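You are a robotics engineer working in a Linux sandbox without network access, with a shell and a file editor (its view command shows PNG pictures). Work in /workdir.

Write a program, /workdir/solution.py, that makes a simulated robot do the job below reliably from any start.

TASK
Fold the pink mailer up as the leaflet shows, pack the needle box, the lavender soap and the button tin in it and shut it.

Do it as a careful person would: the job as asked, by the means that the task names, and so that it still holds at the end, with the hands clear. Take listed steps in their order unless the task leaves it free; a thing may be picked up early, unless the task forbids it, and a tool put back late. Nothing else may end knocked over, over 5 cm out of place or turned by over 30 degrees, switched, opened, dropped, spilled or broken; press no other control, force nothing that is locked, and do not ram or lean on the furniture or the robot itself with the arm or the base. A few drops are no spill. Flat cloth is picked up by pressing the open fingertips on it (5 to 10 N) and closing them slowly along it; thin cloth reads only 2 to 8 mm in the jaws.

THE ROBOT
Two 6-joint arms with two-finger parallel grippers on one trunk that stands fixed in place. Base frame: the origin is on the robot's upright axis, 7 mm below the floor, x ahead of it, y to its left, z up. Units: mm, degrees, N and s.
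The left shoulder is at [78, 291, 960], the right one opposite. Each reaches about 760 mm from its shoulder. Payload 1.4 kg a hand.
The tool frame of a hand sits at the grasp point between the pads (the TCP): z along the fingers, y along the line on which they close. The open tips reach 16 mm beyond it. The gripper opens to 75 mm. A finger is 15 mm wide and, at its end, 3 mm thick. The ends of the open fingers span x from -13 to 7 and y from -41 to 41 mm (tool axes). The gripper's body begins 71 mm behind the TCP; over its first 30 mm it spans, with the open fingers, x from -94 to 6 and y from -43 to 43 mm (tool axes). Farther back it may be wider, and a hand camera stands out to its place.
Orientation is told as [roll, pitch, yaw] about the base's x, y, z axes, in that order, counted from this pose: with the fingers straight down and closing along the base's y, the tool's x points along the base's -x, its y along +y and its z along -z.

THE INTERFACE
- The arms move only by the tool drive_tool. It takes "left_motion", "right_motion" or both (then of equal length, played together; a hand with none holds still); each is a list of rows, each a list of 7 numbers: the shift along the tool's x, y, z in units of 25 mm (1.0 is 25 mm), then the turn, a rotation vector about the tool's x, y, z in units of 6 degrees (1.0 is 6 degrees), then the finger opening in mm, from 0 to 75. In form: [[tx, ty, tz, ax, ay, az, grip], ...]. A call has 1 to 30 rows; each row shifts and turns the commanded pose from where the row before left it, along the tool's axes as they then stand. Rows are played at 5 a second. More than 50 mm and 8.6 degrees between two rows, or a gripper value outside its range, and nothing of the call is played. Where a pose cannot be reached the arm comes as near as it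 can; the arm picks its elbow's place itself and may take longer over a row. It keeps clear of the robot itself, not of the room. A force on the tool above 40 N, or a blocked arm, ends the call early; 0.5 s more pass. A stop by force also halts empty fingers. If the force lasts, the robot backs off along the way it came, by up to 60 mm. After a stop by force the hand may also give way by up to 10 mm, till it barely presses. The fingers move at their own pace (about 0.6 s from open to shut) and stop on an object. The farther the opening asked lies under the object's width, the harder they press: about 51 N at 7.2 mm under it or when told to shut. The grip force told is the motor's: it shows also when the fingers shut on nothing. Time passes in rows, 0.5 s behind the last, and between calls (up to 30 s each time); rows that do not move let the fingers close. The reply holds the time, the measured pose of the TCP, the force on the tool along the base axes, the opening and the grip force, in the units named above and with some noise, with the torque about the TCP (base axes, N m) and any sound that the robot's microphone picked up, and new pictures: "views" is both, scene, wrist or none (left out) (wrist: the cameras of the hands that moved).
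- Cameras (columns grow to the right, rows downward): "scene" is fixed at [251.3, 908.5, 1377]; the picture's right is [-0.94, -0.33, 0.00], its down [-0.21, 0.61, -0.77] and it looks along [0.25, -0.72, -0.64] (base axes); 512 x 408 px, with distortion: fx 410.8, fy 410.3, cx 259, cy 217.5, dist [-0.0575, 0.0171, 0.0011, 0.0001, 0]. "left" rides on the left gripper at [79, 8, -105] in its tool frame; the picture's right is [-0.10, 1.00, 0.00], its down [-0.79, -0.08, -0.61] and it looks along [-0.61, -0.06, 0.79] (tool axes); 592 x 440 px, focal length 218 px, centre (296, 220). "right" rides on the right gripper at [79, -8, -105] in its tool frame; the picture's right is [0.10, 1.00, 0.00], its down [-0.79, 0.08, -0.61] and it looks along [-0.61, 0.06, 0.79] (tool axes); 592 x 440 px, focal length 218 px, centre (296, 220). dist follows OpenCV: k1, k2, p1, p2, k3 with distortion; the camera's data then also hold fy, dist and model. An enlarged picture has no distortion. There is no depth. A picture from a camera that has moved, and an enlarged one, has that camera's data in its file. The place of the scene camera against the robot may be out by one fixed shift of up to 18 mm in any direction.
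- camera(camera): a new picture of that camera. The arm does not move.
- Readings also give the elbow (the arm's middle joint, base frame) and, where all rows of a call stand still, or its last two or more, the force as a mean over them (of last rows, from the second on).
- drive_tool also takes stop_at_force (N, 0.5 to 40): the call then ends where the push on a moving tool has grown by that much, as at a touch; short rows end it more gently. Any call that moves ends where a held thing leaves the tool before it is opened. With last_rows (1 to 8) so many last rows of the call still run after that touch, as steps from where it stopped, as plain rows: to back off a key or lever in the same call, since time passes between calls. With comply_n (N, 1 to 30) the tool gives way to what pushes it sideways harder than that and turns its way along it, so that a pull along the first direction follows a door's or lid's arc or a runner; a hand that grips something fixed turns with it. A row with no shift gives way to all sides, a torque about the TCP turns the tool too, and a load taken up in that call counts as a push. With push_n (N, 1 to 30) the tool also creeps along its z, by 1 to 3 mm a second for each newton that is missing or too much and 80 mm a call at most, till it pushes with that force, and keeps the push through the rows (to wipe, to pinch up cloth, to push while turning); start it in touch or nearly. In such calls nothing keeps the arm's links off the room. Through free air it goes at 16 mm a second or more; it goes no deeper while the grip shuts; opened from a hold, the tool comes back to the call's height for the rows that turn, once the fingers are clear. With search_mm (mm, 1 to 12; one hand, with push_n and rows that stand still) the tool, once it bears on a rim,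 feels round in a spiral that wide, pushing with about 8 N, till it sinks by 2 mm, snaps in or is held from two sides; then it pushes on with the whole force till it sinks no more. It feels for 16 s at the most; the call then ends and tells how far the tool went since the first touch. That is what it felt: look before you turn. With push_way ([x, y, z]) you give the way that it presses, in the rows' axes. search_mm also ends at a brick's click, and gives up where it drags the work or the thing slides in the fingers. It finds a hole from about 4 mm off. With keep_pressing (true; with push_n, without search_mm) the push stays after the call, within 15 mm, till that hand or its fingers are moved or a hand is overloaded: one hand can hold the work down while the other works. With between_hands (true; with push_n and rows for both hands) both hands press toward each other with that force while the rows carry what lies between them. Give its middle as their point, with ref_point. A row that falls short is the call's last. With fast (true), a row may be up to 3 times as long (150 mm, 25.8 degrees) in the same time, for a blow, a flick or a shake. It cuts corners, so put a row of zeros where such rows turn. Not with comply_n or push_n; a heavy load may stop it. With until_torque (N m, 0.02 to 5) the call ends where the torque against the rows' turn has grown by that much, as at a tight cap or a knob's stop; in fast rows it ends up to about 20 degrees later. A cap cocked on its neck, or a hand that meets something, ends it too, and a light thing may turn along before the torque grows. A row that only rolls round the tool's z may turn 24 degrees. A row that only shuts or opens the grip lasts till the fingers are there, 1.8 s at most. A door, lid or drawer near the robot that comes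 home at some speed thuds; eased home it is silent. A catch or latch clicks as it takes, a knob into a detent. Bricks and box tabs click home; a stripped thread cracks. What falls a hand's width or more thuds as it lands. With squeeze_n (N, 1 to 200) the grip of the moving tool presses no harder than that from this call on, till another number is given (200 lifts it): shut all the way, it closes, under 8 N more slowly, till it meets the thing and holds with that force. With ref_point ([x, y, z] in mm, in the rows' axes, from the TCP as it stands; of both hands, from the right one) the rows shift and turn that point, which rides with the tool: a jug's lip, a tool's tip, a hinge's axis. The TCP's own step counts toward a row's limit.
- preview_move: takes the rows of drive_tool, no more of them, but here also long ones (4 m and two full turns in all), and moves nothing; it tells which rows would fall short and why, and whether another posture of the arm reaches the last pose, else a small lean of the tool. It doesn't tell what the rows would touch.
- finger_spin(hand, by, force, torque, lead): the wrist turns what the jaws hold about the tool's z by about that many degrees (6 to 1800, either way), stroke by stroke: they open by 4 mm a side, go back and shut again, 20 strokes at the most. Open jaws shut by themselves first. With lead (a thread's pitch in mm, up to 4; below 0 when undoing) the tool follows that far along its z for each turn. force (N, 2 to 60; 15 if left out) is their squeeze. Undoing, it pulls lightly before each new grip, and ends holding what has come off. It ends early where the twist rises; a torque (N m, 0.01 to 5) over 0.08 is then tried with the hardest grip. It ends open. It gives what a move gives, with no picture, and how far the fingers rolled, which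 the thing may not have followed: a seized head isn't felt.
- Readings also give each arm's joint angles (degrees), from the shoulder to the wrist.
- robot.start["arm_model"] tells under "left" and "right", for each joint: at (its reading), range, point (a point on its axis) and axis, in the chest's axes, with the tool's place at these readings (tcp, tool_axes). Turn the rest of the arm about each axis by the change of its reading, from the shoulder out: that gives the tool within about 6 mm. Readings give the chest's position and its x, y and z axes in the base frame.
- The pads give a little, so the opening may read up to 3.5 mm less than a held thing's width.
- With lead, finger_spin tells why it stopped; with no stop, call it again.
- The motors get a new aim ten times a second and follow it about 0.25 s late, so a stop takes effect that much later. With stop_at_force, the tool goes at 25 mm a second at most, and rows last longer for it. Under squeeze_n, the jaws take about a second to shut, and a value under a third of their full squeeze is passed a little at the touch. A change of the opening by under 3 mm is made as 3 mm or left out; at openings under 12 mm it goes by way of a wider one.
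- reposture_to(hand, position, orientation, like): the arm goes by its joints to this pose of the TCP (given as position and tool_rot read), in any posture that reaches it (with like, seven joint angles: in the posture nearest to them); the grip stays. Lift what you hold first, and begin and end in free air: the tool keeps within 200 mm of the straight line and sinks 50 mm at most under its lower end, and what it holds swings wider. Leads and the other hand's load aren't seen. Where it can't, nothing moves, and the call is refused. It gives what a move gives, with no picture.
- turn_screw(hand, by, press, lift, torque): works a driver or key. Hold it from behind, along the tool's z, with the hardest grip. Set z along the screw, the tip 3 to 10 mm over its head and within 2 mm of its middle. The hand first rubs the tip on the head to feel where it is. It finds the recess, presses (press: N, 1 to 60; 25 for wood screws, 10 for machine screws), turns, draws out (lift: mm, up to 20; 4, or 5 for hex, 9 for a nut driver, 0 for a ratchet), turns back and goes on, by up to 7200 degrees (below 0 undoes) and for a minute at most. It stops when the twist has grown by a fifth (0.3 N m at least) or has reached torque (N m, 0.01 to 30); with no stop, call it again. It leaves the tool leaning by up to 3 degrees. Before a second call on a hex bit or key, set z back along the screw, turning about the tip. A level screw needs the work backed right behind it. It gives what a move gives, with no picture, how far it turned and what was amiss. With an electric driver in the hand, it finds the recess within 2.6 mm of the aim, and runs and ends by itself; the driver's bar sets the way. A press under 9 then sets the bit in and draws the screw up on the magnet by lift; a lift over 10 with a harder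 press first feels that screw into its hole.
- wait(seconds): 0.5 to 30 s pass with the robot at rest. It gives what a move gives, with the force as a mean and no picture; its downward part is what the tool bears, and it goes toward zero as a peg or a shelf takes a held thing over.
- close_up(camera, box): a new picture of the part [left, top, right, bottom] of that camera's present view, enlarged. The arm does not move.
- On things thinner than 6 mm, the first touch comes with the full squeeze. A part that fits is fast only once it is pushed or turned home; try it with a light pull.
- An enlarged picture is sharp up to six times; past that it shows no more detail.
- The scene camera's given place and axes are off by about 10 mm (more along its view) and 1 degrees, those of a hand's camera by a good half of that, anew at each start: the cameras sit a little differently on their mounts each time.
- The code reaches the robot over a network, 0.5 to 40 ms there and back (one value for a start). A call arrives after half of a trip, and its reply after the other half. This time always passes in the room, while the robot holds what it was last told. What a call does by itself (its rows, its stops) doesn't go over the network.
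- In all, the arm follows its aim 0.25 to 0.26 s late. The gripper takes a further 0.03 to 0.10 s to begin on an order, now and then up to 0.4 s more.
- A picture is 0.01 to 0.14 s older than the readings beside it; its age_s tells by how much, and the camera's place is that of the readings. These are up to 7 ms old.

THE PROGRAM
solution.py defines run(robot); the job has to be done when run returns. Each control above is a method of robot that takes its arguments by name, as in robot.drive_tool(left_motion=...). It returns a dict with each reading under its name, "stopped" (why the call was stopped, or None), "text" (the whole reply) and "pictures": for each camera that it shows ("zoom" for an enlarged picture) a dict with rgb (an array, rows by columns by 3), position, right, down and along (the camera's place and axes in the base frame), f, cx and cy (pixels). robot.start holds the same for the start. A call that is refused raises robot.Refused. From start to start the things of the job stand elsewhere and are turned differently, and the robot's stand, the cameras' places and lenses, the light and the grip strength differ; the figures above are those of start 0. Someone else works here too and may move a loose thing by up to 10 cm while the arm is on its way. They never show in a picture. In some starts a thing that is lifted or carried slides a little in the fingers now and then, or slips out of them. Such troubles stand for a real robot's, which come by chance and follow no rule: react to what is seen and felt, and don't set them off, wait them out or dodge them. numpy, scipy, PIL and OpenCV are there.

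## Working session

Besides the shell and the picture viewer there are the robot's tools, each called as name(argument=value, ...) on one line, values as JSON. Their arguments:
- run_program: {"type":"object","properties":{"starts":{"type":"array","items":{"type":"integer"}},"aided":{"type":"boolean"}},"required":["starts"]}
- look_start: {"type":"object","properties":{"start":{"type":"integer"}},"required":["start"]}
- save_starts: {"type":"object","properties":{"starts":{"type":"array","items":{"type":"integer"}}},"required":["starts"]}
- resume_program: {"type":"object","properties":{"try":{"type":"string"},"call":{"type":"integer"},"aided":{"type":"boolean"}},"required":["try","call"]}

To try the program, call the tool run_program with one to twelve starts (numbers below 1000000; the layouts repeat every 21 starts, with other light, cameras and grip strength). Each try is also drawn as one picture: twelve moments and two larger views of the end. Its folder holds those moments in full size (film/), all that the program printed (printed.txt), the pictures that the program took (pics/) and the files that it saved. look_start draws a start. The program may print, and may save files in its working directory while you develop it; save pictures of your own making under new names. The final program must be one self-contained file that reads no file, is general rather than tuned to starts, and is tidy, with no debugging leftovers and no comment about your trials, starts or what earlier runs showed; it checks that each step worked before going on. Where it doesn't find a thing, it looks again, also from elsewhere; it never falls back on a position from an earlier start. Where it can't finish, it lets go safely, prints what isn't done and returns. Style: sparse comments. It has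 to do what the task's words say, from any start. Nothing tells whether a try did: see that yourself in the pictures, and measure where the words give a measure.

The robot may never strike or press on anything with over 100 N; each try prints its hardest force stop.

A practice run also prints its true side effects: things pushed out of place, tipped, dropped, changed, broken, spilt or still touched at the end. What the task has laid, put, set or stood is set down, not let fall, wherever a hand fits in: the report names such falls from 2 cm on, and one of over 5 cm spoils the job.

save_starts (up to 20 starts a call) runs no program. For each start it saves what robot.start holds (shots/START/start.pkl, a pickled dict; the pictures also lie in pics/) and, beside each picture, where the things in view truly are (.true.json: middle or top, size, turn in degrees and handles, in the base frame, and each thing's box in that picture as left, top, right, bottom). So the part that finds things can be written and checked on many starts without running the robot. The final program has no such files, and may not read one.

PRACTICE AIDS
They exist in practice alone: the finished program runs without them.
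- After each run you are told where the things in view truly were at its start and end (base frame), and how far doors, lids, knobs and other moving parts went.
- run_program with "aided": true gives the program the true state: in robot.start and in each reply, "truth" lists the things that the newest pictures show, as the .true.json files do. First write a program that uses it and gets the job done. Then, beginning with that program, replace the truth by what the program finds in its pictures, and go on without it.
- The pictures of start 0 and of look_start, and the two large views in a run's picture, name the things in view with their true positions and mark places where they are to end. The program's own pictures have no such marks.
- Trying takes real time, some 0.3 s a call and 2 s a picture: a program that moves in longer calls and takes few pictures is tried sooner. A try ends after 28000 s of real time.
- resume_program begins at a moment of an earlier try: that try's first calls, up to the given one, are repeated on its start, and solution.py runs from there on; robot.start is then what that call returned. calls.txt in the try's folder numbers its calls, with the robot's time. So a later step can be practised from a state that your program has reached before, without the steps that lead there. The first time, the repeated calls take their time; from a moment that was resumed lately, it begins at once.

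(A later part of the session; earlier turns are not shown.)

```bash
cd /workdir && wc -l src/*.py exp/dbg.py exp/feas.py && cat build.sh
```

```text
  138 src/10_base.py
  158 src/20_arm.py
  167 src/30_model.py
  241 src/40_vision.py
  193 src/45_plan.py
   57 src/50_survey.py
  125 src/55_strokes.py
  116 src/60_work.py
  129 src/70_job.py
   93 exp/dbg.py
   38 exp/feas.py
 1455 total
#!/bin/bash
cd /workdir; cat src/*.py exp/dbg.py > /tmp/l.py
if [ -z "$1" ]; then cat src/*.py > solution.py; else cat /tmp/l.py "$@" > solution.py; fi
python3 -m py_compile solution.py
```

```bash
cd /workdir && cat src/10_base.py src/20_arm.py
```

```text
"""Fold the pink mailer, pack the three things in it and shut it.

Lengths are in mm, angles in degrees, forces in N. The mailer's own axes are u (along its
length), v (from the front wall to the lid) and w (up), counted from the middle of its floor.
"""
import itertools
import re

import cv2
import numpy as np
from scipy import ndimage
from scipy.spatial import distance
from scipy.spatial.transform import Rotation


class Trouble(Exception):
    """A step did not work."""


def vec(*values):
    return np.array(values, float)


X, Y, Z = np.eye(3)
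DOWN = np.diag([-1.0, 1.0, -1.0])


def cos(angle):
    return np.cos(np.radians(angle))


def sin(angle):
    return np.sin(np.radians(angle))


def unit(v):
    return v / max(np.linalg.norm(v), 1e-9)


def heading(angle):
    return vec(cos(angle), sin(angle), 0)


def bearing(v):
    return np.degrees(np.arctan2(v[1], v[0]))


def wrap(angle):
    return (angle + 180) % 360 - 180


def turn(vector):
    """The matrix of a rotation vector."""
    return cv2.Rodrigues(np.radians(np.asarray(vector, float)))[0]


def turn_of(matrix):
    return Rotation.from_matrix(matrix).as_rotvec(degrees=True)


def spin(axis, angles):
    """The matrices of turns about one axis."""
    x, y, z = axis
    twist, angles = np.array([[0, -z, y], [z, 0, -x], [-y, x, 0]]), np.radians(angles)[..., None, None]
    return np.eye(3) + np.sin(angles) * twist + (1 - np.cos(angles)) * (twist @ twist)


def angle_to(ways, way):
    return np.degrees(np.arccos(np.clip(ways @ unit(way), -1, 1)))


def attitude(fingers, camera_side):
    """Tool axes with the fingers along one way and the camera toward another."""
    z = unit(fingers)
    x = unit(camera_side - z * (camera_side @ z))
    return np.stack([x, np.cross(z, x), z], 1)


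# ---------------------------------------------------------------- kinematics

SHOULDER = {'left': vec(60, 300, 960), 'right': vec(60, -300, 960)}
UPPER_ARM, FOREARM, WRIST = 264.0, np.hypot(60, 245), 74.0
TIP = vec(-2, 0, 16)
WRIST_TO_TIP = vec(44, 0, 166.5) + TIP
JOINT_LOW = vec(-148, -88, 2, -88, -88, -118)
JOINT_HIGH = vec(148, 118, 175, 88, 88, 118)
LINK_WEIGHTS = vec(0, 31, 9, 4, 4.1, 0)


def chain(side, q):
    """The fingertips' place, the tool's axes and each joint's (point, axis), for one posture or many."""
    q = np.moveaxis(q, -1, 0)
    axes = spin(Z, q[0])
    point = SHOULDER[side] + 20 * axes[..., 0]
    joints = [(SHOULDER[side], Z)]
    for angle, link in zip(q[1:4], (UPPER_ARM * Z, vec(-60, 0, 245), WRIST * Z)):
        joints.append((point, axes[..., 1]))
        axes = axes @ spin(Y, angle)
        point = point + axes @ link
    joints.append((point, -axes[..., 0]))
    axes = axes @ spin(-X, q[4]) @ spin(Z, q[5])
    joints.append((point, axes[..., 2]))
    return point + axes @ WRIST_TO_TIP, axes, joints


def solve(side, tip, axes):
    """Joint angles for one pose or many, and the degrees left to the nearest limit (below 0: out of reach)."""
    x, y, z = np.moveaxis(tip - axes @ WRIST_TO_TIP - SHOULDER[side], -1, 0)
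    swing = np.arctan2(y, x)
    axes = spin(-Z, np.degrees(swing)) @ axes
    pitch = np.arctan2(axes[..., 0, 2], axes[..., 2, 2]) % (2 * np.pi)
    r, h = np.hypot(x, y) - 20 - WRIST * np.sin(pitch), z - WRIST * np.cos(pitch)
    stretch = (r * r + h * h - UPPER_ARM ** 2 - FOREARM ** 2) / (2 * UPPER_ARM * FOREARM)
    bend = np.arccos(np.clip(stretch, -1, 1))
    lift = np.arctan2(r, h) - np.arctan2(FOREARM * np.sin(bend), UPPER_ARM + FOREARM * np.cos(bend))
    elbow = bend + np.arctan2(60, 245)
    axes = spin(-Y, np.degrees(pitch)) @ axes
    sway, roll = np.arctan2(axes[..., 1, 2], axes[..., 2, 2]), np.arctan2(-axes[..., 0, 1], axes[..., 0, 0])
    q = np.degrees(np.stack([swing, lift, elbow, pitch - lift - elbow, sway, roll], -1))
    slack = np.degrees(bend) - 12 - 100 * np.maximum(stretch - 1, 0)
    return q, np.minimum(np.minimum(q - JOINT_LOW, JOINT_HIGH - q).min(-1), slack)


def torques(side, q, push, spot=0 * Z):
    """The joints' torques (N m) that press with the fingertips, or with a spot that lies some way from them."""
    tip, axes, joints = chain(side, q)
    tip = tip + axes @ spot
    return np.stack([(np.cross(tip - point, push) * axis).sum(-1) for point, axis in joints], -1) / 1000


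def own_weight(side, q):
    """The joints' torques (N m) that bear the arm."""
    _, axes, joints = chain(side, q)
    points, ways = np.array(joints).transpose(1, 0, 2)
    links = np.array([0 * Z, *np.diff(points[1:5], axis=0), 100 * axes[:, 2], 0 * Z]) * LINK_WEIGHTS[:, None]
    return (np.cross(np.cumsum(links[::-1], 0)[::-1], Z) * ways).sum(1) / 1000


# ---------------------------------------------------------------- arms

STIFFNESS = vec(80, 80, 80, 10, 10, 10)
TYPICAL_LAG, GEAR_LOSS = vec(0.37, 0.65, 0.6, 0.52, 0.7, 0.6), 0.16
TIP_MARKS = np.array([[3.0, -38.7, 14.5], [3.0, 38.7, 14.5]])


class Arm:
    """One arm. Its poses are true poses of the fingertips: joint offsets and friction are made up for."""

    def __init__(self, side, reply):
        self.side = side
        self.offsets = np.zeros(6)
        self.mount = np.zeros(6)
        self.lag, self.sag = TYPICAL_LAG.copy(), np.zeros(6)
        self.read(reply)
        self.grip, self.spot = self.width, 0 * Z
        self.restart()

    def read(self, reply):
        axes = Rotation.from_euler('xyz', reply[self.side + '_tool_rot'], degrees=True).as_matrix() @ DOWN
        self.reading = np.array(reply[self.side + '_position'], float) + axes @ TIP, axes
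        self.q = solve(self.side, *self.reading)[0]
        self.felt = np.array(reply[self.side + '_contact_force'], float)
        self.width = float(reply[self.side + '_width'])

    def restart(self):
        self.command = self.reading
        self.aim = self.pose
        self.push, self.way, self.trim = np.zeros(3), np.zeros(6), np.zeros(6)

    @property
    def pose(self):
        return chain(self.side, self.q + self.offsets)[:2]

    @property
    def tip(self):
        return self.pose[0]

    def pressing(self, way):
        """How hard the fingertips press one way, from how far they stand off their aim."""
        levers = torques(self.side, self.q, way)
        return self.push @ way + (self.aim[0] - self.tip) @ way / max(1000 * levers @ (levers / STIFFNESS), 4)

    def joints_for(self, tip, axes):
        q, slack = solve(self.side, tip, axes)
        q = q - self.offsets
        return q, np.minimum(slack + 2, np.minimum(q - JOINT_LOW, JOINT_HIGH - q).min(-1))

    def slack(self, tip, axes):
        return self.joints_for(tip, axes)[1]

    def plan(self, path):
        """One state for each row along waypoints that may name at, axes, push, spot, grip, step and rows."""
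        (tip, axes), push, grip, way, trim = self.aim, self.push, self.grip, self.way, self.trim
        last, spot, states = self.joints_for(tip, axes)[0], self.spot, []
        for point in path:
            shift, swing = point.get('at', tip) - tip, turn_of(axes.T @ point.get('axes', axes))
            more, grip, spot = point.get('push', push) - push, point.get('grip', grip), point.get('spot', spot)
            count = int(np.ceil(max(point.get('rows', 1), np.linalg.norm(shift) / point.get('step', 25),
                                    np.linalg.norm(swing) / 7.5)))
            for _ in range(count):
                tip, axes, push = tip + shift / count, axes @ turn(swing / count), push + more / count
                q, slack = self.joints_for(tip, axes)
                way = np.clip(way + (q - last) / 0.12, -1, 1)
                trim, last = trim * np.exp(-abs(q - last) / 2), q
                loads = torques(self.side, q, push, spot), own_weight(self.side, q)
                press, weight = np.degrees(loads / STIFFNESS)
                target = q + (self.lag + GEAR_LOSS * abs(press + weight)) * way + self.sag + trim + press
                if slack < 0:
                    raise Trouble(f'the {self.side} hand does not reach {tip.round()}')
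                target = np.clip(target, np.maximum(JOINT_LOW + 0.7, [-180, -180, 20, -180, -180, -180]),
                                 JOINT_HIGH - 0.7)
                states.append(dict(command=chain(self.side, target)[:2], aim=(tip, axes),
                                   push=push, grip=grip, spot=spot, way=way, trim=trim))
        return states

    def nudge(self):
        """Lean on the joints that stuck short of the aim."""
        error = self.joints_for(*self.aim)[0] - self.q
        off = abs(error) > vec(0.08, 0.08, 0.1, 0.15, 0.2, 0.5)
        leaning = np.sign(error) * self.way > 0.9
        self.trim = np.where(off, np.where(leaning, np.clip(self.trim + 0.7 * error, -1, 1), 0), self.trim)
        self.way = np.where(off, np.sign(error), self.way)


def row_toward(start, end):
    """The longest allowed row from one commanded pose toward another, and the pose that it ends in."""
    tcp, axes = start[0] - start[1] @ TIP, start[1]
    shift, swing = end[0] - end[1] @ TIP - tcp, turn_of(axes.T @ end[1])
    count = int(max(np.linalg.norm(shift) / 49, np.linalg.norm(swing) / 8.4)) + 1
    row = [*(axes.T @ shift / count / 25).tolist(), *(swing / count / 6).tolist()]
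    axes = axes @ turn(swing / count)
    return row, end if count == 1 else (tcp + shift / count + axes @ TIP, axes)


class Rig:
    """The robot: both arms and the cameras."""

    def __init__(self, robot):
        self.robot = robot
        self.left, self.right = self.arms = Arm('left', robot.start), Arm('right', robot.start)
        self.scene_mount = np.zeros(6)
        self.reply, self.clicks = robot.start, 0

    def other(self, arm):
        return self.right if arm is self.left else self.left

    def take(self, reply):
        self.reply = reply
        self.clicks += str(reply.get('heard')).count('click')
        for arm in self.arms:
            arm.read(reply)

    def move(self, arm, *path, **options):
        self.move_together({arm: path}, **options)

    def move_together(self, paths, **options):
        plans = {arm: arm.plan(path) for arm, path in paths.items()}
        due, length = 0, max(len(plan) for plan in plans.values())
        while due < length:
            motion, numbers = {arm.side + '_motion': [] for arm in plans}, []
            while due < length and len(numbers) < 30:
                states = [plan[min(due, len(plan) - 1)] for plan in plans.values()]
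                for arm, state in zip(plans, states):
                    row, command = row_toward(arm.command, state['command'])
                    motion[arm.side + '_motion'].append(row + [float(state['grip'])])
                    vars(arm).update(state, command=command)
                numbers.append(due)
                due += all(arm.command is state['command'] for arm, state in zip(plans, states))
            self.take(self.robot.drive_tool(**motion, **options))
            hitch = self.reply['stopped'] or ''.join(self.reply[key] for key in self.reply if 'out of reach' in key)
            if 'left the tool' in hitch:  # card slides in the fingers, too: whoever carries checks the grip
                due = numbers[min(int(re.search(r'row (\d+)|$', hitch)[1] or 30), len(numbers)) - 1]
                for arm in plans:
                    arm.command = arm.reading
            elif hitch:
                for arm in plans:
                    arm.restart()
                raise Trouble(hitch)

    def settle(self, arm, within=1.2, tries=3):
        for _ in range(tries):
            if np.linalg.norm(arm.tip - arm.aim[0]) < within:
                return
            arm.nudge()
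            self.move(arm, {})

    def view(self, arm=None, box=None):
        """A new picture from a hand's camera, or else from the scene camera."""
        name = arm.side if arm else 'scene'
        if box is None:
            picture = self.robot.camera(camera=name)['pictures'][name]
        else:
            picture = self.robot.close_up(camera=name, box=[int(edge) for edge in box])['pictures']['zoom']
        return View(picture, self, arm)
```

```bash
cd /workdir && cat src/30_model.py src/45_plan.py
```

```text
# ---------------------------------------------------------------- the mailer's shape

CARD = 2.8
HALF_LENGTH, HALF_DEPTH, HEIGHT = 98.4, 56.5, 73.0


def both_halves(half):
    return half + [(-u, v) for u, v in reversed(half)]


def cut_blank():
    """The panels of the flat blank, parents first: name -> (parent, point on the crease, its axis, outline)."""
    ear = [(95, 60), (144.5, 60), (148.4, 64), (148.4, 111.7), (123.3, 125.8), (95, 127.5)]
    wing = [(87, 132.7), (98.8, 134.3), (109, 138), (118, 143.2), (130.5, 153.3), (142, 165.4),
            (152.3, 179.5), (152.3, 210.7), (87, 234)]
    panels = {
        'floor': (None, (0, 0), X, both_halves([(98.4, -56.5), (98.4, 56.5)])),
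        'front': ('floor', (0, -56.5), -X, both_halves([(4, -119), (9.7, -124), (11.3, -129.3),
                                                        (95, -129.3), (95, -56.5)])),
        'back': ('floor', (0, 56.5), X, both_halves([(95, 56.5), (95, 129.8)])),
        'lid': ('back', (0, 129.8), X, both_halves([(87, 129.8), (87, 239.4)])),
        'tuck': ('lid', (0, 239.4), X, both_halves([(83.3, 239.4), (83.3, 285), (82, 293), (76.5, 301.3),
                                                    (69.5, 305.9), (61, 307.5)])),
    }
    for s in (-1, 1):
        for name, parent, crease, outline in (
                ('front ear', 'front', 95, [(u, -v) for u, v in reversed(ear)]),
                ('back ear', 'back', 95, ear),
                ('wing', 'lid', 87, wing),
                ('outer', 'floor', 98.4, [(98.4, -58), (171.4, -58), (171.4, 58), (98.4, 58)]),
                ('top', ('outer', s), 171.4, [(171.4, -54), (178.2, -54), (178.2, 54), (171.4, 54)]),
                ('inner', ('top', s), 178.2, [(178.2, -53.7), (251, -50.8), (251, -41), (254.3, -39),
                                              (254.3, -21), (251, -19), (251, 19), (254.3, 21),
                                              (254.3, 39), (251, 41), (251, 50.8), (178.2, 53.7)])):
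            panels[name, s] = (parent, (s * crease, 0), -s * Y, [(s * u, v) for u, v in outline[::s]])
    return {name: (parent, vec(*pivot, 0), axis, np.array(outline, float))
            for name, (parent, pivot, axis, outline) in panels.items()}


PANELS = cut_blank()
NAMES = list(PANELS)
CREASES = NAMES[1:]


def edge_samples(spacing=5.0):
    """Points along the panels' outlines: panel number, place and outward way in the flat blank."""
    samples = []
    for number, (_, _, _, outline) in enumerate(PANELS.values()):
        for a, b in zip(outline, np.roll(outline, -1, 0)):
            count = int(np.linalg.norm(b - a) / spacing)
            along = unit(b - a)
            samples += [(number, *(a + (b - a) * (i + 0.5) / count), 0, along[1], -along[0], 0)
                        for i in range(count)]
    samples = np.array(samples)
    return samples[:, 0].astype(int), samples[:, 1:4], samples[:, 4:]


def panel_chart():
    """The flat blank at 2 px/mm, each panel drawn with its number."""
    chart = np.full((1400, 1400), 255, np.uint8)
    for number, (_, _, _, outline) in enumerate(PANELS.values()):
        cv2.fillPoly(chart, [np.round(outline * 2 + 700).astype(np.int32)], number)
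    return chart


EDGE_PANEL, EDGE_POINT, EDGE_OUTWARD = edge_samples()
CHART = panel_chart()
CHART_GAPS = np.array([ndimage.distance_transform_edt(CHART[::2, ::2] != number) for number in range(len(NAMES))],
                      np.float32)


class Mailer:
    """Where the mailer is and how far each crease is folded."""

    def __init__(self, state):
        self.state = np.array(state, float)  # x, y, z, yaw, roll about the front crease, the creases

    @property
    def centre(self):
        return self.state[:3].copy()

    @property
    def table(self):
        return self.state[2] - CARD / 2

    @property
    def yaw(self):
        return self.state[3]

    @property
    def pose(self):
        return self.state[[0, 1, 3]]

    @property
    def axes(self):
        return turn(Z * self.yaw)

    def __getitem__(self, crease):
        return self.state[5 + CREASES.index(crease)]

    def __setitem__(self, crease, angle):
        self.state[5 + CREASES.index(crease)] = angle

    def folded(self, angles):
        copy = Mailer(self.state)
        for crease, angle in angles.items():
            copy[crease] = angle
        return copy

    def moved(self, x, y, yaw):
        return Mailer([x, y, self.state[2], yaw, *self.state[4:]])

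    def rolled(self, angle):
        """The mailer with its front wall flat on the table and all the rest raised about that crease."""
        copy = self.folded({'front': angle})
        copy.state[4] = angle
        return copy

    def at(self, u, v, w):
        return self.centre + self.axes @ vec(u, v, w)

    def way(self, u, v, w=0):
        return self.axes @ vec(u, v, w)

    def local(self, point):
        return (point - self.centre) @ self.axes

    def placements(self):
        """For each panel, the turn and the shift that take it from the flat blank to its place."""
        turns = [self.axes @ turn(X * self.state[4])]
        shifts = [self.at(0, -HALF_DEPTH, 0) + HALF_DEPTH * turns[0][:, 1]]
        for name, angle in zip(CREASES, self.state[5:]):
            parent, pivot, axis, _ = PANELS[name]
            i, fold = NAMES.index(parent), turn(axis * angle)
            turns.append(turns[i] @ fold)
            shifts.append(shifts[i] + turns[i] @ (pivot - fold @ pivot))
        return np.array(turns), np.array(shifts)

    def on(self, panel, u, v, w=0):
        """Where a point of the flat blank is now, and its panel's axes."""
        turns, shifts = self.placements()
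        i = NAMES.index(panel)
        return shifts[i] + turns[i] @ vec(u, v, w), turns[i]

    def cast(self, eye, rays):
        """How far along each ray each panel is met (inf where it is missed)."""
        reach = np.full((len(NAMES), len(rays)), np.inf)
        for number, (axes, shift) in enumerate(zip(*self.placements())):
            start, way = (eye - shift) @ axes, rays @ axes
            far = -start[2] / np.where(abs(way[:, 2]) < 1e-9, 1e-9, way[:, 2])
            spot = np.clip((start[:2] + way[:, :2] * far[:, None]) * 2 + 700.5, 0, 1399).astype(int)
            met = (far > 0) & (CHART[spot[:, 1], spot[:, 0]] == number)
            reach[number, met] = far[met]
        return reach

    def distance(self, points, skip=()):
        """How far points are from the card."""
        least = np.full(points.shape[:-1], 75, np.float32)
        for name, gaps, axes, shift in zip(NAMES, CHART_GAPS, *self.placements()):
            if name not in skip:
                height = abs(points @ axes[:, 2] - shift @ axes[:, 2])
                near = height < least
                u, v = np.clip((points[near] - shift) @ axes[:, :2] + 350.5, 0, 699).astype(int).T
                least[near] = np.minimum(least[near], np.hypot(gaps[v, u], height[near]))
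        return least - CARD / 2


# ---------------------------------------------------------------- keeping clear

def hand_balls():
    """Balls that fill the shut hand: place from the fingertips, radius, finger (-1, 0, 1) and room wanted."""
    balls = []
    for finger in (-1, 1):
        for back, radius, across in ((3, 1.5, [0]), (6, 1.7, [-1]), (9, 2, [-2]), (13, 2.4, [-11, -4, 3]),
                                     (18, 2.8, [-18, -7, 3]), (25, 3.5, [-26, -12, 2]), (34, 5, [-34, -17, 1]),
                                     (45, 7, [-42, -22, -1]), (58, 10, [-58, -32, -4]), (73, 12, [-79, -42, -5])):
            balls += [(x, finger * radius, -back, radius, finger, min(back * 0.2 - 0.5, 10)) for x in across]
    balls += [(x, y, -92, 14, 0, 10) for x in (-80, -55, -30, -5) for y in (-29, 0, 29)]
    balls += [(-42, 0, -back, 32, 0, 12) for back in (125, 155)]
    balls += [(x, 0, -128, 10, 0, 10) for x in (10, 30, 50)] + [(84, 0, -131, 23, 0, 10)]
    return np.array(balls, float)


def all_attitudes():
    leans = [turn(heading(around) * tilt) for tilt in range(0, 101, 10)
             for around in np.linspace(0, 360, max(4 * round(6.4 * sin(tilt) + 0.45), 1), endpoint=False)]
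    return (np.array(leans)[:, None] @ DOWN @ spin(Z, np.arange(0, 360, 15))).reshape(-1, 3, 3)


def pinching(normal, play=(0,)):
    """Attitudes that close along a way, give or take some degrees of twist."""
    first = np.roll(attitude(normal, Z + 0.001 * X), -1, 1)
    both = np.array([first, first @ spin(Z, 180)])
    return (both[:, None, None] @ spin(Y, np.arange(0, 360, 5))[:, None] @ spin(Z, vec(*play))).reshape(-1, 3, 3)


HAND, PALM_EDGE = hand_balls(), vec(8, 0, -87)
BALL_RADIUS = np.r_[HAND[:, 3], 34, 40, 54, 52, 50, 48, 47, 47, 42, 42, 42, 50]
BALL_ROOM = np.r_[HAND[:, 5], [14] * 12]
BULKY, COARSE = BALL_RADIUS > 6, (BALL_RADIUS > 11) | (BALL_RADIUS < 1.6)
ATTITUDES = all_attitudes()
PLATE = vec(60, 0, 873), vec(125, 425, 22)


def balls(side, q, grip):
    tip, axes, joints = chain(side, q)
    hand = tip[..., None, :] + (HAND[:, :3] + np.outer(HAND[:, 4], Y) * grip / 2) @ np.swapaxes(axes, -1, -2)
    (shoulder, _), (elbow, across), (cuff, _), (wrist, motor) = joints[1:5]
    crook = elbow + 0.06 * (cuff - elbow) + 0.22 * np.cross(cuff - elbow, across)
    links = [wrist, wrist + 64 * motor, *np.linspace(crook, cuff, 6), *np.linspace(shoulder, elbow, 5)[1:]]
    return np.concatenate([hand, np.stack(links, -2)], -2)


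def leaning(side, q, push):
    """The posture to command for a push: the robot keeps that one, too, clear of itself."""
    return q + np.degrees(torques(side, q, push) / STIFFNESS) * (1 + GEAR_LOSS)


def sweep(arm, path):
    """The arm's balls along a path, as it goes and as it is commanded."""
    postures = []
    for point in (point for point in path if 'alone' not in point):
        for q in point['q'], leaning(arm.side, point['q'], point.get('push', 0 * Z)):
            if not postures or span(np.array(postures), q).min() > 4:
                postures.append(q)
    return list(balls(arm.side, np.array(postures), 20))


def box_distance(points, middle, half, axes=np.eye(3)):
    return np.linalg.norm(np.maximum(abs((points - middle) @ axes) - half, 0), axis=-1)


def jostling(points, others):
    """By how many mm an arm's balls are too near to the robot's plate or to the other arm's."""
    points, radius = points[..., COARSE, :], BALL_RADIUS[COARSE]
    gaps = box_distance(points, *PLATE) + 6
    for other in others:
        apart = distance.cdist(other[COARSE], points.reshape(-1, 3)) - radius[:, None]
        gaps = np.minimum(gaps, apart.min(0).reshape(gaps.shape))
    return (20 + radius - gaps).max(-1) * 1.5


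class Planner:
    """Finds postures and paths that keep the hands clear of the mailer, the table's things and each other."""

    def __init__(self, rig, table):
        self.rig, self.table = rig, table
        self.boxes = []
        self.chance = np.random.default_rng(0)

    def body(self, arm):
        return [balls(arm.side, solve(arm.side, *pose)[0], arm.grip) for pose in (arm.aim, arm.command)]

    def crowding(self, arm, q, grip, shapes, others, touch=(), least=0):
        """By how many mm each posture lacks the room it wants."""
        points = balls(arm.side, q, grip)
        gaps = points[..., 2] - self.table + 2
        for shape in shapes:
            gaps = np.minimum(gaps, shape.distance(points, touch))
            if touch:
                gaps[..., BULKY] = np.minimum(gaps[..., BULKY], shape.distance(points[..., BULKY, :]) + 8)
        for box in self.boxes:
            gaps = np.minimum(gaps, box_distance(points, *box))
        return np.maximum((np.maximum(BALL_ROOM, least) + BALL_RADIUS - gaps).max(-1), jostling(points, others))

    def hindrance(self, arm, q, grip, point, others):
        """The cost of some postures at a stroke's point, from the room they lack and from how far they yield."""
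        shapes = [] if 'hug' in point else [point['shape'], *point.get('later', ())]
        lack = self.crowding(arm, q + arm.offsets, grip, shapes, others, point.get('touch', ()))
        cost = np.zeros(len(q))
        fair = lack < 14
        if 'push' in point and fair.any():
            command = leaning(arm.side, q[fair], point['push'])
            lack[fair] = np.maximum(lack[fair], jostling(balls(arm.side, command, grip), others))
            over = np.maximum(np.maximum(JOINT_LOW - command, command - JOINT_HIGH) + 2, 0).sum(1)
            cost[fair] = (span(command, q[fair]) / 8) ** 2 + over ** 2
        return cost + np.maximum(lack, 0) ** 2 / 2

    def stroke(self, arm, points, others=(), limit=90):
        """Choose the hand's attitude at each point of a stroke; returns its cost and its waypoints.

        A point names at (a place, or a function of the attitudes) and the mailer's shape by then. It may
        name the attitudes allowed (options), a cost of them (wish) and the panels that the fingers may touch.
        """
        layers, grip = [], 0
        for point in points:
            grip = point.get('grip', grip)
            axes = point.get('options', point['shape'].axes @ ATTITUDES)
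            cost = point.get('wish', lambda _: 0)(axes) + np.zeros(len(axes))
            axes, cost = axes[cost < 25], cost[cost < 25]
            at = point['at'](axes) if callable(point['at']) else np.tile(point['at'], (len(axes), 1))
            q, slack = arm.joints_for(at, axes)
            cost += 3 / np.maximum(slack - 2, 0.1) + (q[:, 4] / 75) ** 8
            at, axes, q, cost = (values[slack > 3.5] for values in (at, axes, q, cost))
            before = np.zeros(len(q), int)
            if layers:
                _, last_axes, last_q, last_cost, _ = layers[-1]
                last_axes = point.get('turned', np.eye(3)) @ last_axes
                change = 12 * point.get('steady', 1) * (3 - axes.reshape(-1, 9) @ last_axes.reshape(-1, 9).T)
                change += last_cost + 99 * (abs(q[:, 5:] - last_q[:, 5]) > 70)
                before, cost = change.argmin(1), cost + change.min(1)
            order, enough = np.argsort(cost), limit
            for first in range(0, len(order), 100):
                batch = order[first:first + 100]
                if cost[batch[0]] < enough:
                    cost[batch] += self.hindrance(arm, q[batch], grip, point, () if 'alone' in point else others)
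                    enough = min(enough, cost[batch].min() + (0.01 if point is points[-1] else 20))
            if not (cost < enough).any():
                return np.inf, None
            layers.append([values[cost < enough] for values in (at, axes, q + arm.offsets, cost, before)])
        path, index = [], layers[-1][3].argmin()
        for point, (at, axes, q, _, before) in zip(points[::-1], layers[::-1]):
            path.insert(0, dict(point, at=at[index], axes=axes[index], q=q[index]))
            index = before[index]
        return layers[-1][3].min(), path

    def route(self, arm, goal, mailer, grip=None):
        """Waypoints through free air from the arm's aim to a posture."""
        ends, others = np.array([solve(arm.side, *arm.aim)[0], goal]), self.body(self.rig.other(arm))
        grip = arm.grip if grip is None else grip
        tight = self.crowding(arm, ends, grip, [mailer], others, least=10)

        def free(a, b):
            q = np.linspace(a, b, int(span(a, b).max() / 1.6) + 2)
            allowed = np.maximum((tight + 1 - span(q[..., None, :], ends) / 2).max(-1), -3)
            return (self.crowding(arm, q, grip, [mailer], others, least=10) <= allowed).all(0)

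        stops, trail = [ends[0]], self.connect(ends, free)
        while trail:
            reached = max(i for i, stop in enumerate(trail) if i == 0 or free(stops[-1], stop))
            stops, trail = stops + [trail[reached]], trail[reached + 1:]
        postures = np.vstack([np.linspace(a, b, int(span(a, b) / 6.5) + 2)[1:] for a, b in zip(stops, stops[1:])])
        tips, tools, _ = chain(arm.side, postures)
        return [dict(at=at, axes=axes, step=np.clip(at[2] - self.table, 6, 45), push=0 * Z, grip=grip)
                for at, axes in zip(tips, tools)]

    def connect(self, ends, free):
        """Grow a tree of free moves from each end till they meet; returns the postures after the first."""
        trees = [[[end]] for end in ends]
        for _ in range(60):
            tips = [np.array([branch[-1] for branch in tree]) for tree in trees]
            gaps = span(tips[0][:, None], tips[1]) * self.chance.uniform(0.4, 1, (len(tips[0]), len(tips[1])))
            near, far = np.unravel_index(np.argsort(gaps, axis=None)[:6], gaps.shape)
            for i in np.nonzero(free(tips[0][near], tips[1][far]))[0]:
                return trees[0][near[i]][1:] + trees[1][far[i]][::-1]
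            for tree, nodes in zip(trees, tips):
                lures = ends.mean(0) + [0, -15, 0, 0, 0, 0] + self.chance.normal(0, [25, 20, 25, 35, 35, 45], (25, 6))
                lures = np.clip(lures, np.maximum(JOINT_LOW + 6, [-180, -180, 35, -180, -180, -180]), JOINT_HIGH - 6)
                parents = span(lures[:, None], nodes).argmin(1)
                share = self.chance.uniform(4, 22, 25) / span(lures, nodes[parents])
                grown = nodes[parents] + (lures - nodes[parents]) * np.minimum(share, 1)[:, None]
                tree += [tree[parents[i]] + [grown[i]] for i in np.nonzero(free(nodes[parents], grown))[0][:10]]
        raise Trouble('a hand finds no free way')


def span(a, b):
    """The length of a move between two postures, in weighted degrees."""
    return np.linalg.norm((a - b) * [1.3, 1.2, 1.1, 0.9, 0.9, 0.9], axis=-1)
```

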